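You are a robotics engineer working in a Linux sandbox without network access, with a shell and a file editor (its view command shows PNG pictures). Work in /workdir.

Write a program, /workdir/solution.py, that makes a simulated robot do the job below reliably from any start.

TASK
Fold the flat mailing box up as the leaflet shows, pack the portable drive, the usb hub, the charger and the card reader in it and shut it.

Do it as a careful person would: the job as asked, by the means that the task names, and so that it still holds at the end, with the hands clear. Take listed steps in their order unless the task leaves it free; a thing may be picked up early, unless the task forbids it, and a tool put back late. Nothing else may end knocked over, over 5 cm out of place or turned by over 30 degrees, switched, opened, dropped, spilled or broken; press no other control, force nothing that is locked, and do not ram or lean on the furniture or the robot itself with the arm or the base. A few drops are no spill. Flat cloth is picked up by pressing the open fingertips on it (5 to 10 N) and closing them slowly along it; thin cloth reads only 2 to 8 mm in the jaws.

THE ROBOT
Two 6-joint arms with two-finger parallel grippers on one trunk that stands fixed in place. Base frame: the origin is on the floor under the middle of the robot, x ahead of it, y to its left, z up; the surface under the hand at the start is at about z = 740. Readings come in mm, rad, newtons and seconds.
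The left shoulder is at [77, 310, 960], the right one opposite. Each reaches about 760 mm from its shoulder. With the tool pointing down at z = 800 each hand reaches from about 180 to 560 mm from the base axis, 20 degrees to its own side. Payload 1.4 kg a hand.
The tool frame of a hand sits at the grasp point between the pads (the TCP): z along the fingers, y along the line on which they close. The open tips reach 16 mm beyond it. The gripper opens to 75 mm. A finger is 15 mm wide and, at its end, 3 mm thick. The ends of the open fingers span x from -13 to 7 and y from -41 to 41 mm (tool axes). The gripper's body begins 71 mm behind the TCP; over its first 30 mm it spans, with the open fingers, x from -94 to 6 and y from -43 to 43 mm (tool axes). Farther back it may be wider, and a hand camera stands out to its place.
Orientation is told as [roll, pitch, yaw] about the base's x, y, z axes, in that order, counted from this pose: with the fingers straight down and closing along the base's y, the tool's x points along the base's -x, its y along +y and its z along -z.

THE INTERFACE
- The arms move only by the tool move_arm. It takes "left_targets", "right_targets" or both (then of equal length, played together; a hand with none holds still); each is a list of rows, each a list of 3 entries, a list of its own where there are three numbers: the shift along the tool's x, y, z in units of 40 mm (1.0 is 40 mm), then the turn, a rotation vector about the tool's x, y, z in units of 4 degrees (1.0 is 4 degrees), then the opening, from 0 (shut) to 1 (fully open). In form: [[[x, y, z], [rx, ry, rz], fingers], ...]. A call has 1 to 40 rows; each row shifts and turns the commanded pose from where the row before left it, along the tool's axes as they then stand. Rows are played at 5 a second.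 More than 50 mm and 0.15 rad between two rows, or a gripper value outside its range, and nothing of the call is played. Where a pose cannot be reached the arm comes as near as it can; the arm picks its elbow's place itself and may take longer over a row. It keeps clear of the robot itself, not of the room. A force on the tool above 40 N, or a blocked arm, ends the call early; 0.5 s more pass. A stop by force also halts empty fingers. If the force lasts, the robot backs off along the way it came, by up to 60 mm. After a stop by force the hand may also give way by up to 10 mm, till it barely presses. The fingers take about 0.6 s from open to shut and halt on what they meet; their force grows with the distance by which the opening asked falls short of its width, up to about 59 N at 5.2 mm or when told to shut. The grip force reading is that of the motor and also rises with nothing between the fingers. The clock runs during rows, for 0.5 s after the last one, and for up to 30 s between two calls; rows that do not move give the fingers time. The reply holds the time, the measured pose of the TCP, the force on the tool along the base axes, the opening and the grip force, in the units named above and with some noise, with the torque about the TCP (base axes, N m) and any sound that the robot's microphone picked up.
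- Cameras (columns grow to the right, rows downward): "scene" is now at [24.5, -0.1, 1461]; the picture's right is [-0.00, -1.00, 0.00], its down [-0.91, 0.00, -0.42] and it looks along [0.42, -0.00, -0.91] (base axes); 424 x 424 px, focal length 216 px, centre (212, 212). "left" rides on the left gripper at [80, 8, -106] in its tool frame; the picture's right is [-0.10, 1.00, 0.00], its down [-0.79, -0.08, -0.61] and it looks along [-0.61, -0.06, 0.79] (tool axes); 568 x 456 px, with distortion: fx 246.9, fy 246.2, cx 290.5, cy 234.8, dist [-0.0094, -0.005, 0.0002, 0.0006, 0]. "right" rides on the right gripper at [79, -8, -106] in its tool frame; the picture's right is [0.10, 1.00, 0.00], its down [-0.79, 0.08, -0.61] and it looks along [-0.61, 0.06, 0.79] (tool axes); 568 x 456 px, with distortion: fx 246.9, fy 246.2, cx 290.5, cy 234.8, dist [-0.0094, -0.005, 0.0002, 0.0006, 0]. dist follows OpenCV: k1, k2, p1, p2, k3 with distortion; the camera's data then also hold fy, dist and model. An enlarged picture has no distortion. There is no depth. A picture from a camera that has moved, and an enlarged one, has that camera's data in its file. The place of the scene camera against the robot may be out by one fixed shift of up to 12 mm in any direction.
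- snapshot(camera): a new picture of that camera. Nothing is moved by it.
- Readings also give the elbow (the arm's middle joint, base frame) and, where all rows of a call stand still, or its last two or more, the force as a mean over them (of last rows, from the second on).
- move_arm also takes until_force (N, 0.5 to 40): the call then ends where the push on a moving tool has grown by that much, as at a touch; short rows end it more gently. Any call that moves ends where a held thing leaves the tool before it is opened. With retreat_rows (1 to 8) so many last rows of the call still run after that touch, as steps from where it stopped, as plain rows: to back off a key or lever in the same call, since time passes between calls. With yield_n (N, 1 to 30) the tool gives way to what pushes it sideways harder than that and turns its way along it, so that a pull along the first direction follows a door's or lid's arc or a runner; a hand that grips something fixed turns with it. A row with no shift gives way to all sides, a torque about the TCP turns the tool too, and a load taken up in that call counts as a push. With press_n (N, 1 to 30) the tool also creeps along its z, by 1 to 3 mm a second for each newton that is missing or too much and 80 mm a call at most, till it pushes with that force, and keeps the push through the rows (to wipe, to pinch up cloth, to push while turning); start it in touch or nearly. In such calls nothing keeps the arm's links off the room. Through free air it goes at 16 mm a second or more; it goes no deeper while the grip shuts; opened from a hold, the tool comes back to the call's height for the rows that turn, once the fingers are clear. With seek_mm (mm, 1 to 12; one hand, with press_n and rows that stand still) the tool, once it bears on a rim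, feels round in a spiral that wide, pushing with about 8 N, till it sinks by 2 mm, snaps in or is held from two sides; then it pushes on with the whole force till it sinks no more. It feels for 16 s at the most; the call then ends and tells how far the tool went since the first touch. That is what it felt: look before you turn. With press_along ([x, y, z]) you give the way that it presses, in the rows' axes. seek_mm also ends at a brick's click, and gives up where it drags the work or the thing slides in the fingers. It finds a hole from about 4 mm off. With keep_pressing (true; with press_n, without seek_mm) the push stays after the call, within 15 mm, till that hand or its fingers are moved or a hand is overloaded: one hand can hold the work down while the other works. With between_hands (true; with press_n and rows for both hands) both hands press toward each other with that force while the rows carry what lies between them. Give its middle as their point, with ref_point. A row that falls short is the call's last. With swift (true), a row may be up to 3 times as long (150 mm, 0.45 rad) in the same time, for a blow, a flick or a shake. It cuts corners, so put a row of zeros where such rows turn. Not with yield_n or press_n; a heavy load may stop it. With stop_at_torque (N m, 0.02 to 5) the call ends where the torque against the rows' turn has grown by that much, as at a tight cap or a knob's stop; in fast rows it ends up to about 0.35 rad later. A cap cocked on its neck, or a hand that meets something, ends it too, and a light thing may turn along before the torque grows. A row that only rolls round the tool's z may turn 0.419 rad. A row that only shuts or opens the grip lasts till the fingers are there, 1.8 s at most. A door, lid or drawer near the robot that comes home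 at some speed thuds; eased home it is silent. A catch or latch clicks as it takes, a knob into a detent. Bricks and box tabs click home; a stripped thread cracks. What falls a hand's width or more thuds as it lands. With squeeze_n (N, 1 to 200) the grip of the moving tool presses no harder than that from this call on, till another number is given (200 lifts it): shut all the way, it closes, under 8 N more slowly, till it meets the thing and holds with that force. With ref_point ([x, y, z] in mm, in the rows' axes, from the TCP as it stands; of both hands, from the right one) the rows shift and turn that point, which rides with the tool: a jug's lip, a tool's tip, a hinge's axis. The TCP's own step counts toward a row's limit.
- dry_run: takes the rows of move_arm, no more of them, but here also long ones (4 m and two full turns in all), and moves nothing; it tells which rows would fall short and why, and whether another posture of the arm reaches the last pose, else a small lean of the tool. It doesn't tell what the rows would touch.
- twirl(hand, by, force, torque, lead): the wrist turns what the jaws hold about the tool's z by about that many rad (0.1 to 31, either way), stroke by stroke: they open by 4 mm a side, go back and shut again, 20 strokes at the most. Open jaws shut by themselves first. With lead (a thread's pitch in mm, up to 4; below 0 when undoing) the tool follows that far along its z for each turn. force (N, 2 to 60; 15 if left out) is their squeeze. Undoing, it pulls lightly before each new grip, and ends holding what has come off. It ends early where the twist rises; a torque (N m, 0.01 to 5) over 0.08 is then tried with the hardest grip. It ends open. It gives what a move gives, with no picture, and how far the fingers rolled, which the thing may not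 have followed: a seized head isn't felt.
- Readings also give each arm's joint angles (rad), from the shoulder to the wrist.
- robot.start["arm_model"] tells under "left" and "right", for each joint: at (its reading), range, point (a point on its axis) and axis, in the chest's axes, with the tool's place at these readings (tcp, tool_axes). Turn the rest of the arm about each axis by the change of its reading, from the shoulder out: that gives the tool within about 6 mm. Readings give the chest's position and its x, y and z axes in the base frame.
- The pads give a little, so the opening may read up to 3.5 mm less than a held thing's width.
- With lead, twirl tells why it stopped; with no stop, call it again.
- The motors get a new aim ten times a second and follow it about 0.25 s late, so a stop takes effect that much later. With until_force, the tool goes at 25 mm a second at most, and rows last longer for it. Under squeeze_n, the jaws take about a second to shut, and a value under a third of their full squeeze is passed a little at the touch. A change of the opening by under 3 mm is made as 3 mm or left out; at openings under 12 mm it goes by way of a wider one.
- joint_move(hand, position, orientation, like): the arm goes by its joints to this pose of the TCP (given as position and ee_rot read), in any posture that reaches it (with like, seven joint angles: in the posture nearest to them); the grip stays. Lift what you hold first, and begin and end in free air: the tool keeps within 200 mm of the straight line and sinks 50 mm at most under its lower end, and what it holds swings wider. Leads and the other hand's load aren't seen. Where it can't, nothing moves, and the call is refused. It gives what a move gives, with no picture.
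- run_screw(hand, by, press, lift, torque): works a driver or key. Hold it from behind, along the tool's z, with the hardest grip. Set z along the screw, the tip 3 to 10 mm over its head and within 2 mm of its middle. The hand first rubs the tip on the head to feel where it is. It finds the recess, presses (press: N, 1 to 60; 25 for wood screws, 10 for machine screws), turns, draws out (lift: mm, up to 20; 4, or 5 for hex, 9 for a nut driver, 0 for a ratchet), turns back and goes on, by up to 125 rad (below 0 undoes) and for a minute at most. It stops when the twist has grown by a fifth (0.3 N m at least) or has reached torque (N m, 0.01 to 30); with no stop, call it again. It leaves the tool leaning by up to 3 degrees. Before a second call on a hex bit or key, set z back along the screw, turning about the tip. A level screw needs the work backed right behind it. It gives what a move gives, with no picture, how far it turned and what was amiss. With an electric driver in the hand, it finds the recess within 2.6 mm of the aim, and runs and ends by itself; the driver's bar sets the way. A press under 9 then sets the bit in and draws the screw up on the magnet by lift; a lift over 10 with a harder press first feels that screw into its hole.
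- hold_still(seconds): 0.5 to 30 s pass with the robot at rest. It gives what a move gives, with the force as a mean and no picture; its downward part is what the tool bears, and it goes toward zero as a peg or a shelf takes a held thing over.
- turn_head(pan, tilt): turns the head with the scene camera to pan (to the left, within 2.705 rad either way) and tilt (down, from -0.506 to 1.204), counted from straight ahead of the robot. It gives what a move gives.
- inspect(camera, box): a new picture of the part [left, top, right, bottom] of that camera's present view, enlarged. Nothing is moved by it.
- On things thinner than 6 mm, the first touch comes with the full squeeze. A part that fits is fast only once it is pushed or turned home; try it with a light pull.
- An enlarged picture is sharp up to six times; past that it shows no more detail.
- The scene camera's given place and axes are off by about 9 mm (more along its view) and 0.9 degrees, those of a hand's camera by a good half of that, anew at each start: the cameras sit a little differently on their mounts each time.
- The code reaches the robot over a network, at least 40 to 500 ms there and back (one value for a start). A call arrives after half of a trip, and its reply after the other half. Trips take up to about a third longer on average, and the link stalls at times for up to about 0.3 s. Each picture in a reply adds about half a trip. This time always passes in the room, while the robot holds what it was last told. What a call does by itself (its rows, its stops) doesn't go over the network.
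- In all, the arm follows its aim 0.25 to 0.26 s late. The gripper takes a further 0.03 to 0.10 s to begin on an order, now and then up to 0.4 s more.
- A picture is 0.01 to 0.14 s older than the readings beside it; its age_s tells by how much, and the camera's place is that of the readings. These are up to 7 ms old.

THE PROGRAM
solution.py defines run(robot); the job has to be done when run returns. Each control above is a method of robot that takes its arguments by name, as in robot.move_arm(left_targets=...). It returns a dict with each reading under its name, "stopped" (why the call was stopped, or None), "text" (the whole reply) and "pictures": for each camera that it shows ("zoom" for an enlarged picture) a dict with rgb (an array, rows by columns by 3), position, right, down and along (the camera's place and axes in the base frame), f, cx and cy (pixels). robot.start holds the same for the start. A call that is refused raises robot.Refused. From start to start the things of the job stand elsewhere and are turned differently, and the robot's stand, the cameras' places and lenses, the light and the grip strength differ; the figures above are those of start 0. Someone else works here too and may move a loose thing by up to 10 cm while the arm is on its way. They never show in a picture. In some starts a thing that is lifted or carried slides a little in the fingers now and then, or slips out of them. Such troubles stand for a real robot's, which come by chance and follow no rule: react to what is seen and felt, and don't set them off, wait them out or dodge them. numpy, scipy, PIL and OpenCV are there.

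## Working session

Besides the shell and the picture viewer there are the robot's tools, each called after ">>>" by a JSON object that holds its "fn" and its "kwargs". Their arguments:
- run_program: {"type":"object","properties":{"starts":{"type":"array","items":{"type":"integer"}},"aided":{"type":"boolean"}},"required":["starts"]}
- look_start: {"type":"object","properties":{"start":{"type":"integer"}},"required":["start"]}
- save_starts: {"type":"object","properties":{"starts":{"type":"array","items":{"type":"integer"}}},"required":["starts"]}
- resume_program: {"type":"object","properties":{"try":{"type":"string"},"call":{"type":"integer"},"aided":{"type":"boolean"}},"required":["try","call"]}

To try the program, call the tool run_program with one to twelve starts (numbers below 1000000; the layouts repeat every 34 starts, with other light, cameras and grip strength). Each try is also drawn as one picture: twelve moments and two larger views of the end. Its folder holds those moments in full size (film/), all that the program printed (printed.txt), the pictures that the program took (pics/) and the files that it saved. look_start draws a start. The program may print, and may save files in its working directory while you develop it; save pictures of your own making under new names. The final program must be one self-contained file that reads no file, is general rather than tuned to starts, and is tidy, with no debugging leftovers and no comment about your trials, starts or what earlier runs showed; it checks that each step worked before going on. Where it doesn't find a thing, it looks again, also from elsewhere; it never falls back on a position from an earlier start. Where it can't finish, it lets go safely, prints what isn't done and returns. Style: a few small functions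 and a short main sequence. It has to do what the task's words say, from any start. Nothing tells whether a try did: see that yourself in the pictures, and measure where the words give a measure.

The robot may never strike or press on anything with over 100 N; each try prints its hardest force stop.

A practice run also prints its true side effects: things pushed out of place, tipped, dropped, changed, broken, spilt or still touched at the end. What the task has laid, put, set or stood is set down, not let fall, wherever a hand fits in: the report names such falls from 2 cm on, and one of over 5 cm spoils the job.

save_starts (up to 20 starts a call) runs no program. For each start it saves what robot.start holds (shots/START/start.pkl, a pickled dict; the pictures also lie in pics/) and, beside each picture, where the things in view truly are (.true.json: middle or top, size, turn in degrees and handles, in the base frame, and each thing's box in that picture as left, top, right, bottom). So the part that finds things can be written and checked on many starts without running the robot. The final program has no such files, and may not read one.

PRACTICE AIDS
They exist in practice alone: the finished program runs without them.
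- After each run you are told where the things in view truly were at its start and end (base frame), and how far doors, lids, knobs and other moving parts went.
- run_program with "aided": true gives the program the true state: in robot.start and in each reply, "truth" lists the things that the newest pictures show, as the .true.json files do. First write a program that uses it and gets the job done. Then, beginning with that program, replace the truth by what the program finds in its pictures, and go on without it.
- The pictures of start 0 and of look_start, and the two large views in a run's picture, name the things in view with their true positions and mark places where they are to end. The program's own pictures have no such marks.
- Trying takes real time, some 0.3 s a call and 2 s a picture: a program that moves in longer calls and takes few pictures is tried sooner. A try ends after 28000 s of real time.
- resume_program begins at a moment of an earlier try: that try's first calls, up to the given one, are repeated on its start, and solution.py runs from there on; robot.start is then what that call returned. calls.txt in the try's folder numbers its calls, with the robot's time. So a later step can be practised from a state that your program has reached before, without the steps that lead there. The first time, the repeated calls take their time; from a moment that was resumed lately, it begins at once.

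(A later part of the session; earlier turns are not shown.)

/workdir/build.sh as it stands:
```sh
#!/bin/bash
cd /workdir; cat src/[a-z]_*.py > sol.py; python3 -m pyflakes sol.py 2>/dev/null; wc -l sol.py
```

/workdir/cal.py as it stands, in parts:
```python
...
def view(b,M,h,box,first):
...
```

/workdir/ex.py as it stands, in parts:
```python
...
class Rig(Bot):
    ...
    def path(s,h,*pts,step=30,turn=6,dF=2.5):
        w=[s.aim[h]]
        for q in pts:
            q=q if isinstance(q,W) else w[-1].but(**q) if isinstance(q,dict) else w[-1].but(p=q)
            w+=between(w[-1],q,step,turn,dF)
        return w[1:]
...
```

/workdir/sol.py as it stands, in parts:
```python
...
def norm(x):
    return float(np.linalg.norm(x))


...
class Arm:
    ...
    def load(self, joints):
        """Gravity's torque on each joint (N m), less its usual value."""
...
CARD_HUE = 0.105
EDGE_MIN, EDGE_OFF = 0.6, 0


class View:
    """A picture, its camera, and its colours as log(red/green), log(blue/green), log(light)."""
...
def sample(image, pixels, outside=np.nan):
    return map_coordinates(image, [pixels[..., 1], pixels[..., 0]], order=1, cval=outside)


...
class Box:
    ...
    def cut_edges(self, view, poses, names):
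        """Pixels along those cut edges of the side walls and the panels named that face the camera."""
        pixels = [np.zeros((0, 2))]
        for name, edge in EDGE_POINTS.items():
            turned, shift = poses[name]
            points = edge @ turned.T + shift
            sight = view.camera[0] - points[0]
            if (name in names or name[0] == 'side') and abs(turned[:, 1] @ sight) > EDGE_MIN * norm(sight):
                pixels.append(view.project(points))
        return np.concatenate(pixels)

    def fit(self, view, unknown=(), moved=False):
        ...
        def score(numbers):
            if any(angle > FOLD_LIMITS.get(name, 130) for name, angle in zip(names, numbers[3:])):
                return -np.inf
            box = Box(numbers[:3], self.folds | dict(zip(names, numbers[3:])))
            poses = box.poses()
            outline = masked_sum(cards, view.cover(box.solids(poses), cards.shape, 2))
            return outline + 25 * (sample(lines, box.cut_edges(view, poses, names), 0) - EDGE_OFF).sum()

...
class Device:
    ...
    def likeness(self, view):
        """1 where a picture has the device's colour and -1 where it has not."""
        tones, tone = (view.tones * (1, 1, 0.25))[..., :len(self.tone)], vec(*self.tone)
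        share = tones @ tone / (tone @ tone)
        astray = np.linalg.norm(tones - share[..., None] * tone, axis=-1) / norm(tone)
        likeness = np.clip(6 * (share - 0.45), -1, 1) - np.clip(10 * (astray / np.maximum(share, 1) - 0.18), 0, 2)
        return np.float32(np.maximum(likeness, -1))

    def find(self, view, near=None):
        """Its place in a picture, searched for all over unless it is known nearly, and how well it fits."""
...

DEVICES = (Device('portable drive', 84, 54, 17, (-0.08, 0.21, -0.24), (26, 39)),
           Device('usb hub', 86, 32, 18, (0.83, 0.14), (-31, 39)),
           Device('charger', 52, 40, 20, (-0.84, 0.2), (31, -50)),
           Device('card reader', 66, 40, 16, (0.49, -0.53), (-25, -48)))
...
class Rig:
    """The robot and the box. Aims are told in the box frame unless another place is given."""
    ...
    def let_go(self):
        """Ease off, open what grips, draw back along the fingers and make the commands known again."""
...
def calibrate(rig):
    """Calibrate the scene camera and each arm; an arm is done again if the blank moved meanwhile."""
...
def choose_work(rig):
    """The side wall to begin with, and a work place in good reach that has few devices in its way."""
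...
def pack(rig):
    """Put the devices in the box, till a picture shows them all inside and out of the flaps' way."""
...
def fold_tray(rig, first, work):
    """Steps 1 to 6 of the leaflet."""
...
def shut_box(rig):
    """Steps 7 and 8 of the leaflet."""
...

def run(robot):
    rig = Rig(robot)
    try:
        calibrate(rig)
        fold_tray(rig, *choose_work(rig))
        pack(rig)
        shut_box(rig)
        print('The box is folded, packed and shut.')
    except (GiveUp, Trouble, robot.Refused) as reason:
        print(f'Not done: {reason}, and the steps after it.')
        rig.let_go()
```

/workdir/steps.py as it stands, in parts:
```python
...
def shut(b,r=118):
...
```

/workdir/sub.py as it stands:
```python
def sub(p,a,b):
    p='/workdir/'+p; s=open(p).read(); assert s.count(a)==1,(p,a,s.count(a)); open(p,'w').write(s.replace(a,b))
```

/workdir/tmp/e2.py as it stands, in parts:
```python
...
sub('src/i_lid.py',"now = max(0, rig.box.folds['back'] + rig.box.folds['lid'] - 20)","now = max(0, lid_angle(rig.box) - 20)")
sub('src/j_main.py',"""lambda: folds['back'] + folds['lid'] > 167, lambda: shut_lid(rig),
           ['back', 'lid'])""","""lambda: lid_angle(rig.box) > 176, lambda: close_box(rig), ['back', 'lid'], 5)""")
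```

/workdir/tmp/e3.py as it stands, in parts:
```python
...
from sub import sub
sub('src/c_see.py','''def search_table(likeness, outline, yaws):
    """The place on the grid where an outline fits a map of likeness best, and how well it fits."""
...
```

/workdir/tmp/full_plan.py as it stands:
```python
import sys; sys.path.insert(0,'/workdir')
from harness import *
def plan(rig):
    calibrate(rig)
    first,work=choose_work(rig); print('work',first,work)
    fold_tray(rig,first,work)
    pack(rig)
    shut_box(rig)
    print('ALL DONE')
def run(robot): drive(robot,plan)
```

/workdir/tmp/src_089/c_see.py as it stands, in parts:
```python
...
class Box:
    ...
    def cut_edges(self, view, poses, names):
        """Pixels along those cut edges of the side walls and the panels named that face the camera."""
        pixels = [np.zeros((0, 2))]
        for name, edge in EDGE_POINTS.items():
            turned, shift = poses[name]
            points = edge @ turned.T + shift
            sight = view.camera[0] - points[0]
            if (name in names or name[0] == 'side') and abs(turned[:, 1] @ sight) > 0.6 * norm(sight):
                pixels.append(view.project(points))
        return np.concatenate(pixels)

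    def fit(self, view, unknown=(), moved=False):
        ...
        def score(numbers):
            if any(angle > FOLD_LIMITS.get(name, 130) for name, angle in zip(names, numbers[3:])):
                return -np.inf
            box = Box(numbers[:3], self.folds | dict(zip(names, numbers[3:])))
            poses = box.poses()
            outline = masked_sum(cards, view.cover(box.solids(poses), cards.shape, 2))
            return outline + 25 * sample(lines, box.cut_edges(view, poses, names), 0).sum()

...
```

```bash
cd /workdir && cat src/h_items.py
```

```text
# ------------------------------------------------------------------------------------ packing

HOVER, OVER_DEVICES, OVER_WALL = 90, 27, 53
# How far a device in the box may reach to the front, the back and the sides.
WITHIN_WALLS, CLEAR_OF_FLAPS, WELL_CLEAR = (72, 73, 105), (57, 70, 91), (52, 62, 86)
TRAY = dict.fromkeys(['front', 'top', 'inner', *itertools.product(('side', 'front ear', 'back ear'), HANDS)], 90)


def find_device(rig, device, view):
    """Look for a device in the scene camera's picture, then with each hand's camera."""
    place, score = device.find(view)
    if score > 0.3:
        close = rig.scene_view(placed(place, [(*corner, 0) for corner in rectangle(130, 130)]))
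        close.table_colour = view.table_colour
        place, close_score = device.find(close, place)
        score = max(score, close_score)
    for side, x in itertools.product(HANDS, (280, 400)):
        if score < 0.5:
            rig.swing({side: Aim((x, 160 * side, TABLE + 140), tool(), 75).into(rig.box.place)})
            place, score = device.find(rig.hand_view(side))
            rig.park()
    if score < 0.5:
        raise GiveUp(f'finding the {device.name}')
    return place


def widened(mask, margin):
    return cv2.dilate(np.uint8(mask), np.ones((2 * margin // CELL + 1,) * 2, np.uint8)) > 0


def hand_points(aim):
    balls = hand_balls(aim.g)
    return aim.p + (balls[:, :3] - aim.at) @ aim.R.T, balls[:, 3]


class Table:
    """Where the devices are, where the table is bare, and where other things stand on it."""

    def __init__(self, rig):
        view = rig.scene_view(table_corners())
        self.places = {device: find_device(rig, device, view) for device in DEVICES}
        shown = {device: from_above(view, view.cover([device.solid(place)], view.light.shape), 0, 0)
                 for device, place in self.places.items()}
        self.hidden = {device: widened(mask, 8) for device, mask in shown.items()}
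        hue, blue, light = (cv2.blur(from_above(view, view.tones[..., k], 0, 9), (3, 3)) for k in range(3))
        self.bare = (abs(hue) < 0.05) & (abs(blue) < 0.055) & (light > -0.4)
        strange = ((blue > 0.13) | (blue < -0.45) | (hue > 0.4)) & (light < 2)
        self.clutter = np.float32(strange & ~widened(sum(shown.values()), 12))

    def lies_in(self, device, area):
        return np.any(area & device.mask(self.places[device]))

    def brushes(self, aim):
        """How much of a hand comes down among the other things."""
        points, radii = hand_points(aim)
        depth = np.clip(1 - (points[:, 2] - radii - TABLE) / 92, 0, 1)
        return sample(self.clutter, (points - GRID[0, 0])[:, 1::-1] / CELL, 0) @ depth

    def spots(self, rig, device, area):
        """Handy bare places outside an area where a device has room however it is turned, the nearest first."""
        free = np.uint8((self.bare | self.hidden[device]) & ~widened(area, 4))
        room = CELL * cv2.distanceTransform(free, cv2.DIST_L2, 5) - np.hypot(device.length, device.width) / 2
        front = min(rig.box.place[0] - 100, *(place[0] for place in self.places.values()))
        handy = np.min([np.linalg.norm((GRID - arm.base)[..., :2], axis=-1) for arm in rig.arms.values()], 0) < 470
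        points, place = GRID[::3, ::3][((room > 4) & handy & (GRID[..., 0] > front))[::3, ::3]], self.places[device]
        points = sorted(points, key=lambda point: norm((point - place)[:2]))
        return [vec(x, y, place[2] + turn) for x, y, _ in points[:150:3] for turn in (0, -40, 40, -80, 80)]


def is_inside(box, device, place, room=WITHIN_WALLS):
    u, v, _ = seen_from(box.place, device.solid(place)).T
    return np.all(vec(-min(u), max(u), max(abs(v))) < room)


def slots(box, device, place):
    """Places across the box for a device that now lies at a place, its own slot first."""
    turn = (box.place[2] - place[2]) % 180 - 90
    shifts = sorted(itertools.product(range(-24, 25, 4), repeat=2), key=norm)
    goals = [vec(*placed(box.place, (*np.add(device.slot, shift), 0))[:2], place[2] + option)
             for shift in shifts for option in (turn, turn - np.copysign(180, turn))]
    return [goal for goal in goals if is_inside(box, device, goal, WELL_CLEAR)]


def carry_legs(box, device, start, goal):
    """Legs of (x, y, yaw, height) for a device: low all the way, but for where it crosses the box's wall."""
    stops = [(*start, 0), (*start, OVER_DEVICES), (*goal, OVER_DEVICES), (*goal, 0)]
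    if is_inside(box, device, start):
        stops = np.add(stops, (0, 0, 0, CARD))
    elif is_inside(box, device, goal):
        gate = (*placed(box.place, np.copysign(170, seen_from(box.place, start)[1]) * V)[:2], goal[2])
        stops[2:] = (*gate, OVER_DEVICES), (*gate, OVER_WALL), (*goal, OVER_WALL), (*goal, CARD)
    stops = np.array(stops)
    counts = [int(max(norm((b - a)[:2]) / 22, abs(b - a)[2] / 5.9, abs(b - a)[3] / 12)) + 2
              for a, b in zip(stops, stops[1:])]
    return [np.linspace(a, b, count) for a, b, count in zip(stops, stops[1:], counts)]


def holding(grip, place, height=0):
    return grip.shifted(height * UP).out_of(place)


class Move:
    """Plans and makes one move of a device, with the hand and the device clear of the box and the others."""

    def __init__(self, rig, table, device, tries=0, box=None):
        self.rig, self.table, self.device, self.tries, self.box = rig, table, device, tries, box or rig.box
        self.start, walls = table.places[device], self.box.points()
        self.in_box = is_inside(self.box, device, self.start)
        others = [other.points(place) for other, place in table.places.items() if other != device]
        self.obstacles = cKDTree(np.concatenate([walls[walls[:, 2] > TABLE + 6], *others]))

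    def hand_fits(self, side, aim):
        points, radii = hand_points(aim)
        return (self.rig.arms[side].can(aim, 0.08) and min(points[:, 2] - radii) > TABLE
                and min(self.obstacles.query(points)[0] - radii) > 0)

    def can_come_down(self, side, grip, place):
        return all(self.hand_fits(side, holding(grip, place, height)) for height in (0, 30, 60, HOVER))

    def clears_body(self, side, grip, *stops):
        way = [holding(grip.but(g=75), self.start, HOVER), holding(grip, self.start)]
        return self.rig.clears_body(side, way + [holding(grip, stop, stop[3]) for stop in stops])

    def device_fits(self, stop):
        return self.obstacles.query(self.device.points(stop) + stop[3] * UP)[0].min() > 4.5

    def grips(self):
        """Hands and aims in the device's frame for taking it, the most upright and the least hemmed in first."""
        def cost(side, grip):
            return (np.arccos(-grip.R[2, 2]) * 6 + abs(grip.p[0]) / 6 + self.table.brushes(grip.out_of(self.start))
                    + norm((self.start - self.rig.arms[side].base)[:2]) / 50)

        opening = min(self.device.width + (12 if self.in_box else 22), 75)
        options = [(side, Aim((along, 0, 4 + abs(pitch) / 8), tool(0, pitch, turn), opening, at=(-3, 0, 16)))
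                   for side in HANDS for turn in (0, 180) for pitch in range(-30, 31, 10) for along in (0, -12, 12)]
        options = sorted((option for option in options if self.can_come_down(*option, self.start)),
                         key=lambda option: cost(*option))
        return [option for option in options[:14] if self.clears_body(*option)]

    def plan(self, goals):
        """A hand, a grip and the first of the goals that the device can be carried to, or None."""
        grips = self.grips()
        for goal in goals if grips else ():
            legs = carry_legs(self.box, self.device, self.start, goal)
            stops, turns = np.concatenate(legs[1:])[::-1], [leg[k] for leg in legs for k in (len(leg) // 2, -1)]
            for side, grip in grips if all(map(self.device_fits, stops[:-2])) else ():
                held = grip.but(g=self.device.width + 5)
                if (self.table.brushes(holding(held, goal)) < 1 and self.hand_fits(side, holding(held, goal, HOVER))
                        and all(self.hand_fits(side, holding(held, stop, stop[3])) for stop in stops)
                        and self.clears_body(side, held, *turns[1:], (*goal, HOVER))):
                    return side, grip, goal
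        return None

    def hover(self, side, grip):
        self.rig.park(-side)
        self.rig.swing({side: holding(grip.but(g=75), self.start, HOVER).into(self.box.place)})

    def look_closely(self, side, grip):
        """Check with the hand's camera that the device is still at its place, and tell that place more exactly.

        After two tries the scene camera's word is taken for it.
        """
        self.hover(side, grip)
        seen, score = self.device.find(self.rig.hand_view(side), self.start)
        if score > 0.4 and norm((seen - self.start)[:2]) < 15 and abs(seen[2] - self.start[2]) < 25:
            return seen
        if self.tries < 2:
            raise Trouble('it is not where it was')
        return self.start

    def carry(self, side, grip, goal):
        """Take the device to a goal and set it down; if something is in the way, it goes back to where it lay."""
        def aims(stops, opening=0):
            return [holding(grip.but(g=opening), stop, stop[3]).into(self.box.place) for stop in stops]

        rig, legs, way_back = self.rig, carry_legs(self.box, self.device, self.start, goal), []
        self.hover(side, grip)
        rig.move(side, *aims([(*self.start, 60), (*self.start, 30)], grip.g))
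        rig.move(side, *aims(legs[0][:1], grip.g), step=10, slack=8)
        rig.move(side, dict(g=0))
        if abs(rig.opening(side) - self.device.width) > 6:
            raise Trouble('the fingers missed it')
        for leg in legs:
            rig.move(side, *aims(leg[1:]), slack=99)
            way_back = [*leg[::-1], *way_back]
            if norm(rig.aim(side).p - rig.tip(side)) > 9:
                rig.move(side, *aims(way_back))
                break
        rig.move(side, dict(F=-2 * UP))
        rig.move(side, *[dict(g=rig.opening(side) + 7)] * 3, dict(F=NO_FORCE))
        rig.move(side, rig.aim(side).p + HOVER * UP, step=18)

    def handier_place(self, side, area):
        """A place that the device can be slid to over bare table, out of an area and easier to take it from."""
        device, start = self.device, self.start
        free, handy = self.table.bare | self.table.hidden[device], vec(380, 240 * side, start[2])
        shifts = [rot(UP, angle) @ U * length for angle in range(0, 360, 15) for length in (30, 60, 90, 120)]
        goals = [start + shift for shift in shifts if np.sum(device.mask(start, start + shift) & ~free) < 8]
        return min(goals, key=lambda place: norm(place - handy) + 3 * np.sum(device.mask(place) & area), default=start)

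    def draw(self, area):
        """Press on the device and slide it: in the box to its slot, else to a handier place."""
        rig, device, start = self.rig, self.device, self.start
        side = LEFT if start[1] > self.box.place[1] else RIGHT
        goal = vec(*slots(self.box, device, start)[0][:2], start[2]) if self.in_box else self.handier_place(side, area)
        away = np.degrees(np.arctan2(*(start - rig.arms[side].base)[1::-1])) - start[2]
        for pitch, turn in itertools.product((0, -15, 15, -30, 30, -40, -46), (0, 45, -45)):
            touch = Aim((0, 0, device.height), tool(0, pitch, away + turn), at=(np.clip(-pitch, -7, 7), 0, 16))
            way = seen_from(start, frame(goal)[0])
            pull = touch.but(F=4.3 * way / max(norm(way), 1) - 8 * UP)
            if (self.can_come_down(side, touch, start) and self.can_come_down(side, touch, goal)
                    and rig.arms[side].can(holding(pull, start), 0.03)
                    and self.clears_body(side, pull, (*goal, 0))):
                self.look_closely(side, touch)
                first, last = holding(touch, start).into(self.box.place), holding(pull, goal).into(self.box.place)
                rig.move(side, *[first.shifted(height * UP) for height in (60, 40, 20, 10)])
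                rig.move(side, first, dict(F=-8 * UP), step=5)
                rig.move(side, dict(F=last.F), last, step=10, slack=50)
                rig.move(side, dict(F=-3 * UP), dict(F=NO_FORCE), last.p + HOVER * UP)
                return
        raise Trouble('no hand reaches it')

    def make(self, goals, area=False):
        """Carry the device to one of the goals; where that cannot be done, or keeps failing, draw it nearer."""
        def act():
            plan = self.tries % 4 < 3 and self.plan(goals)
            if plan:
                self.start = self.look_closely(*plan[:2])
                plan = self.plan(goals)
            return self.carry(*plan) if plan else self.draw(area)

        attempt(self.rig, f'moving the {self.device.name}', act)


def work_area(rig, first, work):
    """Mask of the table that the box and the fingers need, from where the box is now to its work place."""
    box = rig.box
    parts = [(place, mirrored(BLANK)) for place in (box.place, *way_between([box.place, work]))]
    parts += [(work, rectangle(50, 70) + middle) for middle in ((183, -135), (-135, -125), (10, -147 * first))]
    if not side_is_up(box, first):
        parts += [(box.place, rectangle(50, 70) + (10, 147 * first))]
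    return widened(sum(grid_mask(placed(place, [(u, v, 0) for u, v in outline])) for place, outline in parts), 4)


def choose_work(rig):
    """The side wall to begin with, and a work place in good reach that has few devices in its way."""
    table = Table(rig)
    first = min(HANDS, key=lambda side: norm(placed(rig.box.place, 147 * side * V) - rig.arms[side].base))

    def cost(work):
        area = work_area(rig, first, work)
        blocked = sum(table.lies_in(device, area) for device in DEVICES)
        cluttered = np.sum(table.clutter * area * (GRID[..., 0] > 230)) / 50
        return blocked + cluttered + norm((work - rig.box.place)[:2]) / 200

    in_reach = [vec(x, y, 0) for x in (351, 371, 391) for y in range(-100, 26, 25) if x - y <= 451]
    return first, min(in_reach, key=cost)


def clear_way(rig, first, work):
    """Move aside the devices that lie in the way, and fetch those that could not be packed from where they lie."""
    tray, tries = Box(work, TRAY | dict(back=38)), dict.fromkeys(DEVICES, 0)

    def is_amiss(device):
        goals = slots(tray, device, table.places[device])[:2]
        return table.lies_in(device, area) or not Move(rig, table, device, box=tray).plan(goals)

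    while True:
        table, area = Table(rig), work_area(rig, first, work)
        amiss = [device for device in DEVICES if tries[device] < 4 and is_amiss(device)]
        if not amiss:
            return
        device = min(amiss, key=tries.get)
        Move(rig, table, device, tries[device]).make(table.spots(rig, device, area), widened(area, 8))
        tries[device] += 1


def pack(rig):
    """Put the devices in the box, till a picture shows them all inside and out of the flaps' way."""
    tries = dict.fromkeys(DEVICES, 0)
    while True:
        table = Table(rig)
        left = [device for device, place in table.places.items()
                if not is_inside(rig.box, device, place, CLEAR_OF_FLAPS if tries[device] < 5 else WITHIN_WALLS)]
        if not left:
            return
        device = min(left, key=lambda device: tries[device] // 3)
        if tries[device] == 9:
            raise GiveUp('packing the ' + ' and the '.join(device.name for device in left))
        Move(rig, table, device, tries[device]).make(slots(rig.box, device, table.places[device]))
        tries[device] += 1
```

```bash
cd /workdir && python3 - <<'EOF'
from sub import sub
sub('src/c_see.py',"(view.tones * (1, 1, 0.25))","(view.tones * (1, 1, 0.6))")
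sub('src/c_see.py',"np.maximum(share, 1) - 0.18), 0, 2)","np.maximum(share, 1) - 0.2), 0, 2)")
sub('src/c_see.py',"(-0.08, 0.21, -0.24)","(-0.08, 0.21, -0.55)")
sub('src/c_see.py',"EDGE_MIN, EDGE_OFF = 0.6, 0\n","")
sub('src/c_see.py',"> EDGE_MIN * norm(sight)","> 0.6 * norm(sight)")
sub('src/c_see.py',"25 * (sample(lines, box.cut_edges(view, poses, names), 0) - EDGE_OFF).sum()","25 * sample(lines, box.cut_edges(view, poses, names), 0).sum()")
EOF
./build.sh; cat > tmp/t4.py <<'EOF'
import sys,pickle,glob; sys.path.insert(0,'/workdir')
from sol import *
np.set_printoptions(precision=1,suppress=True,linewidth=200)
D={d.name:d for d in DEVICES}
for f in sorted(glob.glob('runs/09[5-8]*/finds.pkl')):
    F=pickle.load(open(f,'rb')); out=[]
    for name,pic,cam,near,p,q in F:
        if 'dist' not in pic: continue
        v=View(pic); v.camera=cam; p2,q2=D[name].find(v,near); out.append(f'{name.split()[-1][:3]} {q:.2f}>{q2:.2f} d{norm((p2-p)[:2]):.1f}/{(p2-p)[2]:.0f}')
    print(f.split('/')[1],' | '.join(out))
EOF
python3 tmp/t4.py; cat src/d_rig.py
```

```text
1813 sol.py
095_start1 dri 0.67>0.68 d0.5/1 | hub 0.82>0.82 d0.0/0 | cha 0.69>0.69 d0.0/0 | rea 0.75>0.77 d0.0/0
095_start2 hub 0.64>0.66 d0.0/0 | cha 0.59>0.59 d0.0/0 | dri 0.74>0.74 d0.0/0 | hub 0.81>0.82 d0.0/0 | cha 0.60>0.60 d0.0/0 | rea 0.73>0.73 d0.0/0
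095_start3 dri 0.65>0.72 d0.5/-1 | hub 0.80>0.80 d0.0/0 | cha 0.64>0.64 d0.0/0 | rea 0.78>0.78 d0.0/0
095_start7 dri 0.71>0.71 d0.0/0 | hub 0.54>0.55 d0.0/0 | dri 0.78>0.77 d0.0/0 | hub 0.82>0.83 d0.0/0 | cha 0.57>0.57 d0.0/0 | cha 0.60>0.60 d0.0/0 | rea 0.72>0.72 d0.0/0
096_start1 
097_start1 
098_start10 dri 0.61>0.68 d1.1/0
098_start12 hub 0.81>0.81 d0.0/0 | rea 0.62>0.62 d0.0/0 | dri 0.71>0.74 d0.5/0 | hub 0.82>0.82 d0.0/0 | cha 0.66>0.66 d0.0/0
098_start14 hub 0.51>0.56 d0.5/-2
098_start9 hub 0.78>0.78 d0.0/0 | dri 0.81>0.80 d0.0/0 | hub 0.85>0.86 d0.0/0 | cha 0.63>0.63 d0.0/0 | rea 0.78>0.78 d0.0/0
# ------------------------------------------------------------------------------------ the robot

WORLD = vec(0, 0, 0)


class Rig:
    """The robot and the box. Aims are told in the box frame unless another place is given."""

    def __init__(self, robot):
        self.robot, self.reply = robot, robot.start
        self.arms = {side: Arm(side, robot.start) for side in HANDS}
        self.box = Box(WORLD)
        self.scene = View(robot.start['pictures']['scene'])
        self.scene_fix = np.zeros(3), np.eye(3)
        self.clicks = 0

    def joints(self, side):
        return self.arms[side].joints(*self.arms[side].read(self.reply))

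    def opening(self, side):
        return self.reply[HANDS[side] + '_opening']

    def aim(self, side):
        return self.arms[side].aim.into(self.box.place)

    def tip(self, side):
        """Where the aimed point of a hand has got to."""
        p, axes = self.arms[side].true_pose(self.joints(side))
        return seen_from(self.box.place, p + axes @ self.arms[side].aim.at)

    def can(self, side, *aims):
        return all(self.arms[side].can(aim.out_of(self.box.place)) for aim in aims)

    def clears_body(self, side, aims):
        """Whether a way through aims in the base frame is clear of the robot's body; near it, the robot is asked."""
        arm = self.arms[side]
        if all(arm.can(aim, 0, 45) for aim in aims):
            return True
        joints = [sum(arm.solve(aim.shifted(-3 * U))[:2]) for aim in aims]
        poses = arm.swing(joints[0], aims[0].g)[-28:] + [(*arm.chain(j)[:2], aim.g) for j, aim in zip(joints, aims)]
        rows = [row for row, _ in arm.rows(poses, 900, 180)]
        return 'body' not in self.robot.dry_run(**{arm.name + '_targets': rows})['text']

    def first_reachable(self, side, aims, rise=60):
        for aim in aims:
            way = aim.but(p=aim.p + rise * UP, F=NO_FORCE), aim
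            if self.can(side, *way) and self.clears_body(side, [aim.out_of(self.box.place) for aim in way]):
                return aim
        raise Trouble(f'the {HANDS[side]} hand cannot reach')

    def play(self, poses, **options):
        """Move hands through poses; one that has fewer rows waits at its last."""
        rows = {side: self.arms[side].rows(own) for side, own in poses.items()}
        count = max(map(len, rows.values()))
        for own in rows.values():
            (_, _, fingers), end = own[-1]
            own += [([[0, 0, 0], [0, 0, 0], fingers], end)] * (count - len(own))
        for first in range(0, count, 40):
            targets = {}
            for side, own in rows.items():
                targets[HANDS[side] + '_targets'] = [row for row, _ in own[first:first + 40]]
                self.arms[side].told = own[first:first + 40][-1][1]
            self.reply = self.robot.move_arm(**targets, **options)
            self.clicks += self.reply['text'].count('click')
            halted = [arm for arm in self.arms.values()
                      if self.reply['stopped'] or f'{arm.name} hand out of reach' in self.reply['text']]
            for arm in halted:
                arm.take_up(self.reply, arm.told[2])
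            if halted:
                raise Trouble(self.reply['stopped'] or 'a pose was out of reach')

    def move_both(self, goals, step=30, turn=6, force_step=2.5, slack=25, **options):
        """Take each hand through its goals, all in the same time."""
        ways = {side: interpolate(self.aim(side), own, step, turn, force_step) for side, own in goals.items()}
        count = max(map(len, ways.values()))
        ways = {side: [way[(k * len(way) - 1) // count].out_of(self.box.place) for k in range(1, count + 1)]
                for side, way in ways.items()}
        self.play({side: self.arms[side].commands(way) for side, way in ways.items()}, **options)
        for side in goals:
            if norm(self.aim(side).p - self.tip(side)) > slack:
                raise Trouble(f'the {HANDS[side]} hand is not where it should be')

    def move(self, side, *goals, **options):
        self.move_both({side: goals}, **options)

    def swing_joints(self, goals):
        """Go by the joints, through free air; goals are pairs of joint angles and opening."""
        self.play({side: self.arms[side].swing(*goal) for side, goal in goals.items()})
        for side, (joints, _) in goals.items():
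            self.arms[side].rest_at(joints)

    def swing(self, aims):
        solved = {side: self.arms[side].solve(aim.out_of(self.box.place)) for side, aim in aims.items()}
        if min(room for _, _, room in solved.values()) < 0.02:
            raise Trouble('a hand cannot reach')
        self.swing_joints({side: (solved[side][0], aim.g) for side, aim in aims.items()})
        for side, aim in aims.items():
            self.arms[side].aim = aim.out_of(self.box.place)

    def park(self, *sides):
        """Take the hands out of the scene camera's way."""
        goals = {}
        for side in sides or HANDS:
            arm, home = self.arms[side], vec(250, 390 * side, 985)
            if norm(arm.told[0] - home) > 1:
                goals[side] = arm.joints(home, tool(yaw=20 * side)), arm.told[2]
        if goals:
            self.swing_joints(goals)

    def let_go(self):
        """Ease off, open what grips, draw back along the fingers and make the commands known again."""
        for side, arm in self.arms.items():
            p, axes = arm.read(self.reply)
            width = self.opening(side)
            opening = arm.told[2] if width < 1.5 else 75 if width < 20 else min(75, width + 12)
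            back = p - 50 * axes[:, 2]
            way = [(p, axes, opening)] * 4 + [(back, axes, opening), (back + 70 * UP, axes, opening)]
            if p[2] < TABLE + 200:
                with suppress(Trouble):
                    self.play({side: way}, squeeze_n=200)
            with suppress(self.robot.Refused):
                self.reply = self.robot.joint_move(
                    hand=arm.name, position=self.reply[arm.name + '_position'],
                    orientation=self.reply[arm.name + '_ee_rot'], like=self.reply[arm.name + '_joint angles'])
            arm.take_up(self.reply, opening)
        with suppress(Trouble):
            self.park()

    def scene_view(self, points=None):
        """A picture of the scene camera, enlarged to the points if any are given."""
        self.park()
        if points is None:
            view = self.scene = View(self.robot.snapshot(camera='scene')['pictures']['scene'])
        else:
            pixels, size = self.scene.project(points), len(self.scene.light)
            half = min(np.ptp(pixels, axis=0).max() / 2 + 12, size / 2)
            middle = np.clip((pixels.min(0) + pixels.max(0)) / 2, half, size - half)
            part = [int(x) for x in (*(middle - half), *(middle + half))]
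            view = View(self.robot.inspect(camera='scene', box=part)['pictures']['zoom'])
        view.camera = view.camera[0] + self.scene_fix[0], self.scene_fix[1] @ view.camera[1]
        return view

    def hand_view(self, side):
        self.reply = self.robot.hold_still(seconds=0.5)
        view = View(self.robot.snapshot(camera=HANDS[side])['pictures'][HANDS[side]])
        view.camera = self.arms[side].true_camera(self.joints(side))
        return view

    def look(self, *unknown):
        """Find the box again, and the angles of the creases named."""
        for wide in (False, True, False, False):
            before = Box(self.box.place, self.box.folds)
            view = self.scene_view(table_corners() if wide else np.concatenate(self.box.solids()))
            if self.box.fit(view, unknown, wide) < 0.45:
                self.box.place = before.place
                self.box.folds |= before.folds
            elif norm(self.box.place - before.place) < 25:
                return view
        raise GiveUp('finding the box')


def table_corners():
    return np.array(list(itertools.product((200, 700), (-410, 410), [TABLE])))


def attempt(rig, what, act, unknown=()):
    """Try a step, let go if it goes wrong, and look at the box afterwards."""
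    try:
        act()
    except (Trouble, rig.robot.Refused) as trouble:
        print(f'{what}: {trouble}')
        rig.let_go()
    rig.look(*unknown)
```

```bash
cd /workdir && python3 - <<'EOF'
from sub import sub
sub('src/j_main.py','''def run(robot):
    rig = Rig(robot)
    try:
        calibrate(rig)
        fold_tray(rig, *choose_work(rig))
        pack(rig)
        shut_box(rig)
        print('The box is folded, packed and shut.')
    except (GiveUp, Trouble, robot.Refused) as reason:
        print(f'Not done: {reason}, and the steps after it.')
        rig.let_go()
''','''def run(robot):
    rig = Rig(robot)
    stages = {'finding the box': lambda: calibrate(rig),
              'folding the tray': lambda: fold_tray(rig, *choose_work(rig)),
              'packing the devices': lambda: pack(rig),
              'shutting the box': lambda: shut_box(rig)}
    for done, stage in enumerate(stages.values()):
        try:
            stage()
        except Exception as reason:
            print(f'Gave up at: {reason}. Not done: {", ".join(list(stages)[done:])}.')
            rig.let_go()
            return
    print('The box is folded, packed and shut.')
''')
EOF
./build.sh; python3 -m pyflakes sol.py; cp tmp/full_plan.py solution.py
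```

```text
1816 sol.py
python3.13: No module named pyflakes
```

>>> {"fn": "run_program", "kwargs": {"starts": [10,14,12,13], "aided": true}}

```text
start 10: the program ran to its end; ended at 1011 s after 1079 calls; force stops 0; side effects: none; picture: runs/100_start10/film.png
truly, at the start (base frame, mm): flat mailing box middle [342.0, -123.0, 741.0], turned -63.0 degrees; portable drive middle [321.0, 105.0, 748.0], turned 22.0 degrees; flat mailing box inside top [344.0, -122.0, 743.0], turned -63.0 degrees; usb hub middle [197.0, 65.0, 749.0], turned -1.0 degrees; charger middle [240.0, -370.0, 750.0], turned -116.0 degrees; card reader middle [490.0, -347.0, 748.0], turned 153.0 degrees; flat mailing box left side middle [286.0, -12.0, 741.0], turned to 0.0 degrees (shut 90.0, open 0.0); flat mailing box left front ear middle [200.0, -56.0, 741.0], turned to -0.0 degrees (shut 90.0, open 0.0); flat mailing box left back ear middle [370.0, 30.0, 741.0], turned to 0.0 degrees (shut 90.0, open 0.0); flat mailing box right front ear middle [313.0, -277.0, 741.0], turned to -0.0 degrees (shut 90.0, open 0.0); flat mailing box wall top middle [235.0, -177.0, 741.0], turned to -0.0 degrees (shut 90.0, open 0.0); flat mailing box front wall middle [259.0, -165.0, 741.0], turned to -0.0 degrees (shut 90.0, open 0.0); flat mailing box inner wall middle [213.0, -189.0, 741.0], turned to 0.0 degrees (shut 90.0, open 0.0); flat mailing box right side middle [399.0, -233.0, 741.0], turned to 0.0 degrees (shut 90.0, open 0.0); flat mailing box back wall middle [426.0, -80.0, 741.0], turned to -0.0 degrees (shut 90.0, open 0.0); flat mailing box left lid wing middle [456.0, 64.0, 741.0], turned to 0.0 degrees (shut 90.0, open 0.0)
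truly, at the end (base frame, mm): flat mailing box middle [348.0, -99.0, 741.0], turned -90.0 degrees; portable drive middle [373.0, -59.0, 751.0], turned 1.0 degrees; flat mailing box inside top [350.0, -99.0, 743.0], turned -90.0 degrees; usb hub middle [225.0, 190.0, 749.0], turned -2.0 degrees; charger middle [380.0, -151.0, 753.0], turned 0.0 degrees; card reader middle [322.0, -146.0, 751.0], turned 180.0 degrees; key brush middle [195.0, 395.0, 781.0], turned -90.0 degrees; lens pen middle [195.0, 455.0, 773.0], turned -90.0 degrees; air bulb middle [195.0, 335.0, 784.0], turned -90.0 degrees; kit tray middle [376.0, 490.0, 753.0], turned -90.0 degrees; purple cloth middle [396.0, 246.0, 760.0], its own corners [[342.0, 172.0, 742.0], [410.0, 220.0, 741.0], [521.0, 241.0, 741.0], [290.0, 328.0, 741.0]], 31% lying open; flat mailing box right side middle [348.0, -201.0, 764.0], turned to 89.4 degrees (shut 90.0, open 0.0); flat mailing box right back ear middle [416.0, -175.0, 764.0], turned to 91.2 degrees (shut 90.0, open 0.0); flat mailing box wall top middle [280.0, -99.0, 786.0], turned to 90.7 degrees (shut 90.0, open 0.0); flat mailing box front wall middle [276.0, -99.0, 764.0], turned to 89.4 degrees (shut 90.0, open 0.0); flat mailing box inner wall middle [283.0, -99.0, 764.0], turned to 88.4 degrees (shut 90.0, open 0.0)
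truly, parts that move: flat mailing box left side turns from 90 (shut) to 0 (open) degrees: 0 at the start, 0 to 153 on the way, 91.7 at the end; flat mailing box left front ear turns from 90 (shut) to 0 (open) degrees: -0 at the start, -47.6 to 154.3 on the way, 89.6 at the end; flat mailing box left back ear turns from 90 (shut) to 0 (open) degrees: 0 at the start, -47.5 to 172.1 on the way, 91.2 at the end; flat mailing box right front ear turns from 90 (shut) to 0 (open) degrees: -0 at the start, -37.6 to 152.1 on the way, 89.6 at the end; flat mailing box wall top turns from 90 (shut) to 0 (open) degrees: -0 at the start, -0 to 98 on the way, 90.7 at the end; flat mailing box front wall turns from 90 (shut) to 0 (open) degrees: -0 at the start, -0 to 98.7 on the way, 89.4 at the end; flat mailing box inner wall turns from 90 (shut) to 0 (open) degrees: 0 at the start, 0 to 112.7 on the way, 88.4 at the end; flat mailing box right side turns from 90 (shut) to 0 (open) degrees: 0 at the start, 0 to 150.1 on the way, 89.4 at the end
work -1 [ 351. -100.    0.]
moving the usb hub: it is not where it was
moving the usb hub: it is not where it was
   TROUBLE in play: a pose was out of reach
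folding the side walls up: a pose was out of reach
   TROUBLE in play: a pose was out of reach
folding the side walls up: the left hand is not where it should be
578 roll_front:1259 r[-70 -68 8] lag[1 -2 -1] F[1 2 11] o9.1 IW=99 WT=82 @352,-101,1 tilt1  heard: click, click
   TROUBLE in play: a pose was out of reach
moving the usb hub: a pose was out of reach
   TROUBLE in play: a pose was out of reach
moving the usb hub: a pose was out of reach
   TROUBLE in play: a pose was out of reach
moving the usb hub: a pose was out of reach
   TROUBLE in play: a pose was out of reach
moving the usb hub: a pose was out of reach
   TROUBLE in play: a pose was out of reach
moving the usb hub: a pose was out of reach
   TROUBLE in play: a pose was out of reach
moving the usb hub: a pose was out of reach
   TROUBLE in play: a pose was out of reach
moving the usb hub: a pose was out of reach
   TROUBLE in play: a pose was out of reach
moving the usb hub: a pose was out of reach
   TROUBLE in play: a pose was out of reach
moving the usb hub: a pose was out of reach
ENDED GiveUp('packing the usb hub') [('plan', 7), ('pack', 1580)]
end t=1009 calls=1079 real=1792 cpu=77

start 14: the program ran to its end; ended at 1149 s after 704 calls; force stops 0; side effects: none; picture: runs/100_start14/film.png
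truly, at the start (base frame, mm): flat mailing box middle [426.0, -61.0, 741.0], turned -104.0 degrees; portable drive middle [348.0, 201.0, 748.0], turned -127.0 degrees; flat mailing box inside top [428.0, -61.0, 743.0], turned -104.0 degrees; usb hub middle [674.0, 106.0, 749.0], turned -175.0 degrees; charger middle [433.0, -282.0, 750.0], turned -6.0 degrees; card reader middle [714.0, -245.0, 748.0], turned 114.0 degrees; flat mailing box right front ear middle [302.0, -158.0, 741.0], turned to -0.0 degrees (shut 90.0, open 0.0); flat mailing box right side middle [396.0, -182.0, 741.0], turned to 0.0 degrees (shut 90.0, open 0.0); flat mailing box left front ear middle [362.0, 83.0, 741.0], turned to -0.0 degrees (shut 90.0, open 0.0); flat mailing box right back ear middle [487.0, -204.0, 741.0], turned to 0.0 degrees (shut 90.0, open 0.0); flat mailing box front wall middle [335.0, -38.0, 741.0], turned to -0.0 degrees (shut 90.0, open 0.0); flat mailing box wall top middle [310.0, -32.0, 741.0], turned to -0.0 degrees (shut 90.0, open 0.0); flat mailing box inner wall middle [285.0, -26.0, 741.0], turned to -0.0 degrees (shut 90.0, open 0.0); flat mailing box left side middle [456.0, 59.0, 741.0], turned to 0.0 degrees (shut 90.0, open 0.0); flat mailing box back wall middle [518.0, -84.0, 741.0], turned to -0.0 degrees (shut 90.0, open 0.0); flat mailing box right lid wing middle [579.0, -217.0, 741.0], turned to 0.0 degrees (shut 90.0, open 0.0)
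truly, at the end (base frame, mm): flat mailing box middle [381.0, 68.0, 741.0], turned 180.0 degrees; portable drive middle [420.0, 42.0, 751.0], turned 90.0 degrees; flat mailing box inside top [381.0, 66.0, 743.0], turned 180.0 degrees; usb hub middle [420.0, 99.0, 752.0], turned -91.0 degrees; key brush middle [345.0, 445.0, 781.0], turned -90.0 degrees; air bulb middle [345.0, 385.0, 784.0], turned -90.0 degrees; lens pen middle [345.0, 505.0, 773.0], turned -90.0 degrees; flat mailing box wall top middle [381.0, 136.0, 787.0], turned to 87.3 degrees (shut 90.0, open 0.0); flat mailing box lid flap middle [381.0, 127.0, 796.0], turned to 91.4 degrees (shut 90.0, open 0.0); flat mailing box front wall middle [381.0, 140.0, 764.0], turned to 89.3 degrees (shut 90.0, open 0.0); flat mailing box inner wall middle [381.0, 133.0, 765.0], turned to 91.8 degrees (shut 90.0, open 0.0); purple cloth middle [546.0, 296.0, 760.0], its own corners [[492.0, 222.0, 742.0], [560.0, 270.0, 741.0], [671.0, 291.0, 741.0], [440.0, 378.0, 741.0]], 31% lying open; flat mailing box right lid wing middle [285.0, 65.0, 784.0], turned to 94.7 degrees (shut 90.0, open 0.0); flat mailing box right side middle [279.0, 68.0, 764.0], turned to 89.1 degrees (shut 90.0, open 0.0); flat mailing box lid middle [381.0, 58.0, 800.0], turned to 82.0 degrees (shut 90.0, open 0.0); kit tray middle [526.0, 540.0, 753.0], turned -90.0 degrees
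truly, parts that move: flat mailing box right front ear turns from 90 (shut) to 0 (open) degrees: -0 at the start, -38.2 to 90 on the way, 89.6 at the end; flat mailing box right side turns from 90 (shut) to 0 (open) degrees: 0 at the start, 0 to 150.3 on the way, 89.1 at the end; flat mailing box left front ear turns from 90 (shut) to 0 (open) degrees: -0 at the start, -0 to 90 on the way, 89.6 at the end; flat mailing box right back ear turns from 90 (shut) to 0 (open) degrees: 0 at the start, -38.2 to 92.9 on the way, 89.2 at the end; flat mailing box front wall turns from 90 (shut) to 0 (open) degrees: -0 at the start, -0 to 90.5 on the way, 89.3 at the end; flat mailing box wall top turns from 90 (shut) to 0 (open) degrees: -0 at the start, -0 to 90.3 on the way, 87.3 at the end; flat mailing box inner wall turns from 90 (shut) to 0 (open) degrees: -0 at the start, -0 to 92 on the way, 91.8 at the end; flat mailing box left side turns from 90 (shut) to 0 (open) degrees: 0 at the start, 0 to 91.7 on the way, 91.5 at the end
work -1 [391. -50.   0.]
   TROUBLE in play: stopped in row 6 (left hand): the arm was blocked (hand on something outside); the commanded pose is now the measured one
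moving the usb hub: stopped in row 6 (left hand): the arm was blocked (hand on something outside); the commanded pose is now the measured one
   TROUBLE in play: stopped in row 6 (left hand): the arm was blocked (hand on something outside); the commanded pose is now the measured one
moving the usb hub: stopped in row 6 (left hand): the arm was blocked (hand on something outside); the commanded pose is now the measured one
   TROUBLE in play: stopped in row 6 (left hand): the arm was blocked (hand on something outside); the commanded pose is now the measured one
moving the usb hub: stopped in row 6 (left hand): the arm was blocked (hand on something outside); the commanded pose is now the measured one
   TROUBLE in play: stopped in row 6 (left hand): the arm was blocked (hand on something outside); the commanded pose is now the measured one
moving the usb hub: stopped in row 6 (left hand): the arm was blocked (hand on something outside); the commanded pose is now the measured one
   TROUBLE in play: stopped in row 6 (left hand): the arm was blocked (hand on something outside); the commanded pose is now the measured one
moving the usb hub: stopped in row 6 (left hand): the arm was blocked (hand on something outside); the commanded pose is now the measured one
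   TROUBLE in play: stopped in row 6 (left hand): the arm was blocked (hand on something outside); the commanded pose is now the measured one
moving the usb hub: stopped in row 6 (left hand): the arm was blocked (hand on something outside); the commanded pose is now the measured one
461 roll_front:1259 r[-70 -69 5] lag[1 -1 2] F[1 1 8] o9.0   heard: click, click
   TROUBLE in play: stopped in row 8 (left hand): the held thing left the tool; the commanded pose is now the measured one
shutting the lid: stopped in row 8 (left hand): the held thing left the tool; the commanded pose is now the measured one
ENDED GiveUp('finding the box') [('plan', 8), ('shut_box', 1800), ('ensure', 1758), ('attempt', 782), ('look', 73), ('look', 768)]
end t=1144 calls=704 real=1887 cpu=73

start 12: the program ran to its end; ended at 1070 s after 699 calls; force stops 0; side effects: none; picture: runs/100_start12/film.png
truly, at the start (base frame, mm): flat mailing box middle [356.0, -35.0, 741.0], turned -65.0 degrees; portable drive middle [334.0, 253.0, 748.0], turned 165.0 degrees; flat mailing box inside top [358.0, -34.0, 743.0], turned -65.0 degrees; usb hub middle [273.0, 155.0, 749.0], turned -81.0 degrees; charger middle [300.0, -246.0, 750.0], turned 71.0 degrees; card reader middle [609.0, -214.0, 748.0], turned -174.0 degrees; flat mailing box right front ear middle [320.0, -188.0, 741.0], turned to -0.0 degrees (shut 90.0, open 0.0); flat mailing box right side middle [408.0, -148.0, 741.0], turned to 0.0 degrees (shut 90.0, open 0.0); flat mailing box left side middle [305.0, 78.0, 741.0], turned to 0.0 degrees (shut 90.0, open 0.0); flat mailing box left front ear middle [217.0, 37.0, 741.0], turned to -0.0 degrees (shut 90.0, open 0.0); flat mailing box front wall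 middle [271.0, -74.0, 741.0], turned to -0.0 degrees (shut 90.0, open 0.0); flat mailing box wall top middle [247.0, -85.0, 741.0], turned to -0.0 degrees (shut 90.0, open 0.0); flat mailing box inner wall middle [224.0, -96.0, 741.0], turned to 0.0 degrees (shut 90.0, open 0.0); flat mailing box right back ear middle [493.0, -108.0, 741.0], turned to 0.0 degrees (shut 90.0, open 0.0); flat mailing box left back ear middle [390.0, 117.0, 741.0], turned to 0.0 degrees (shut 90.0, open 0.0); flat mailing box back wall middle [442.0, 4.0, 741.0], turned to -0.0 degrees (shut 90.0, open 0.0)
truly, at the end (base frame, mm): flat mailing box middle [382.0, 67.0, 741.0], turned -178.0 degrees; portable drive middle [423.0, 46.0, 751.0], turned 93.0 degrees; flat mailing box inside top [383.0, 65.0, 743.0], turned -178.0 degrees; usb hub middle [419.0, 100.0, 752.0], turned 92.0 degrees; air bulb middle [245.0, 435.0, 784.0], turned -90.0 degrees; key brush middle [245.0, 495.0, 781.0], turned -90.0 degrees; lens pen middle [245.0, 555.0, 773.0], turned -90.0 degrees; purple cloth middle [446.0, 346.0, 760.0], its own corners [[392.0, 272.0, 742.0], [460.0, 319.0, 741.0], [571.0, 341.0, 741.0], [341.0, 427.0, 741.0]], 31% lying open; flat mailing box wall top middle [380.0, 136.0, 787.0], turned to 87.9 degrees (shut 90.0, open 0.0); flat mailing box front wall middle [380.0, 139.0, 764.0], turned to 89.4 degrees (shut 90.0, open 0.0); flat mailing box inner wall middle [380.0, 132.0, 765.0], turned to 91.2 degrees (shut 90.0, open 0.0); flat mailing box lid flap middle [381.0, 127.0, 762.0], turned to 84.3 degrees (shut 90.0, open 0.0); kit tray middle [426.0, 590.0, 753.0], turned -90.0 degrees; flat mailing box right side middle [281.0, 64.0, 764.0], turned to 89.7 degrees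 (shut 90.0, open 0.0); flat mailing box right lid wing middle [287.0, 59.0, 766.0], turned to 93.4 degrees (shut 90.0, open 0.0); supply tester middle [170.0, -710.0, 751.0], turned -176.0 degrees
truly, parts that move: flat mailing box right front ear turns from 90 (shut) to 0 (open) degrees: -0 at the start, -40.4 to 153 on the way, 89.6 at the end; flat mailing box right side turns from 90 (shut) to 0 (open) degrees: 0 at the start, 0 to 151 on the way, 89.7 at the end; flat mailing box left side turns from 90 (shut) to 0 (open) degrees: 0 at the start, 0 to 153 on the way, 91.5 at the end; flat mailing box left front ear turns from 90 (shut) to 0 (open) degrees: -0 at the start, -47.4 to 157.2 on the way, 89.6 at the end; flat mailing box front wall turns from 90 (shut) to 0 (open) degrees: -0 at the start, -0 to 101 on the way, 89.4 at the end; flat mailing box wall top turns from 90 (shut) to 0 (open) degrees: -0 at the start, -0 to 98.1 on the way, 87.9 at the end; flat mailing box inner wall turns from 90 (shut) to 0 (open) degrees: 0 at the start, 0 to 111.7 on the way, 91.2 at the end; flat mailing box right back ear turns from 90 (shut) to 0 (open) degrees: 0 at the start, -40.4 to 172 on the way, 89.6 at the end
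work 1 [351. -25.   0.]
445 roll_front:1259 r[-70 -66 7] lag[1 -4 0] F[1 1 10] o9.0 IW=99 WT=81 @350,-21,1 tilt1  heard: click, click
ALL DONE
end t=1069 calls=699 real=1739 cpu=55

start 13: the program ran to its end; ended at 577 s after 320 calls; force stops 0; side effects: none; picture: runs/100_start13/film.png
truly, at the start (base frame, mm): flat mailing box middle [476.0, -56.0, 741.0], turned -113.0 degrees; portable drive middle [370.0, 134.0, 748.0], turned 114.0 degrees; flat mailing box inside top [477.0, -56.0, 743.0], turned -113.0 degrees; usb hub middle [629.0, 132.0, 749.0], turned -132.0 degrees; charger middle [471.0, -308.0, 750.0], turned -42.0 degrees; card reader middle [605.0, -327.0, 748.0], turned 110.0 degrees; key brush middle [345.0, 445.0, 781.0], turned -90.0 degrees; air bulb middle [345.0, 385.0, 784.0], turned -90.0 degrees; lens pen middle [345.0, 505.0, 773.0], turned -90.0 degrees; supply tester middle [270.0, -760.0, 751.0], turned -176.0 degrees; wide supply plug middle [126.0, -756.0, 745.0], turned 165.0 degrees; screwdriver middle [35.0, -760.0, 751.0], turned -178.0 degrees; purple cloth middle [546.0, 296.0, 760.0], its own corners [[492.0, 222.0, 742.0], [560.0, 270.0, 741.0], [671.0, 291.0, 741.0], [440.0, 378.0, 741.0]], 31% lying open; kit tray middle [526.0, 540.0, 753.0], turned -90.0 degrees; flat mailing box left front ear middle [435.0, 96.0, 741.0], turned to -0.0 degrees (shut 90.0, open 0.0)
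truly, at the end (base frame, mm): flat mailing box middle [391.0, -57.0, 741.0], turned -89.0 degrees; portable drive middle [371.0, 208.0, 748.0], turned 114.0 degrees; flat mailing box inside top [392.0, -57.0, 743.0], turned -89.0 degrees; usb hub middle [514.0, 163.0, 749.0], turned -132.0 degrees; charger middle [471.0, -308.0, 750.0], turned -42.0 degrees; card reader middle [605.0, -327.0, 748.0], turned 110.0 degrees; key brush middle [345.0, 445.0, 781.0], turned -90.0 degrees; air bulb middle [345.0, 385.0, 784.0], turned -90.0 degrees; lens pen middle [345.0, 505.0, 773.0], turned -90.0 degrees; flat mailing box right front ear middle [318.0, -136.0, 769.0], turned to 79.3 degrees (shut 90.0, open 0.0); flat mailing box right side middle [392.0, -163.0, 764.0], turned to 78.8 degrees (shut 90.0, open 0.0); purple cloth middle [546.0, 296.0, 760.0], its own corners [[492.0, 222.0, 742.0], [560.0, 270.0, 741.0], [671.0, 291.0, 741.0], [440.0, 378.0, 741.0]], 31% lying open; flat mailing box right back ear middle [458.0, -137.0, 768.0], turned to 92.8 degrees (shut 90.0, open 0.0); kit tray middle [526.0, 540.0, 753.0], turned -90.0 degrees; flat mailing box inner wall middle [245.0, -59.0, 742.0], turned to -0.0 degrees (shut 90.0, open 0.0); flat mailing box wall top middle [270.0, -58.0, 742.0], turned to -0.0 degrees (shut 90.0, open 0.0)
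truly, parts that move: flat mailing box left front ear turns from 90 (shut) to 0 (open) degrees: -0 at the start, -47.1 to 156.1 on the way, 80.7 at the end; flat mailing box right front ear turns from 90 (shut) to 0 (open) degrees: -0 at the start, -45 to 151.9 on the way, 79.3 at the end; flat mailing box right side turns from 90 (shut) to 0 (open) degrees: 0 at the start, 0 to 152.3 on the way, 78.8 at the end; flat mailing box right back ear turns from 90 (shut) to 0 (open) degrees: 0 at the start, -45 to 172.1 on the way, 92.8 at the end; flat mailing box front wall turns from 90 (shut) to 0 (open) degrees: -0 at the start, -0 to 0.3 on the way, 0.1 at the end; flat mailing box wall top turns from 90 (shut) to 0 (open) degrees: -0 at the start, -0 to -0 on the way, -0 at the end; flat mailing box inner wall turns from 90 (shut) to 0 (open) degrees: 0 at the start, 0 to 0 on the way, -0 at the end; flat mailing box back wall turns from 90 (shut) to 0 (open) degrees: -0 at the start, -0.4 to 0.2 on the way, 0 at the end
work -1 [391. -50.   0.]
folding the front wall up: a hand cannot reach
folding the front wall up: a hand cannot reach
folding the front wall up: a hand cannot reach
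folding the front wall up: a hand cannot reach
ENDED GiveUp('folding the front wall up') [('plan', 6), ('fold_tray', 1783), ('ensure', 1760)]
end t=577 calls=320 real=942 cpu=34
```

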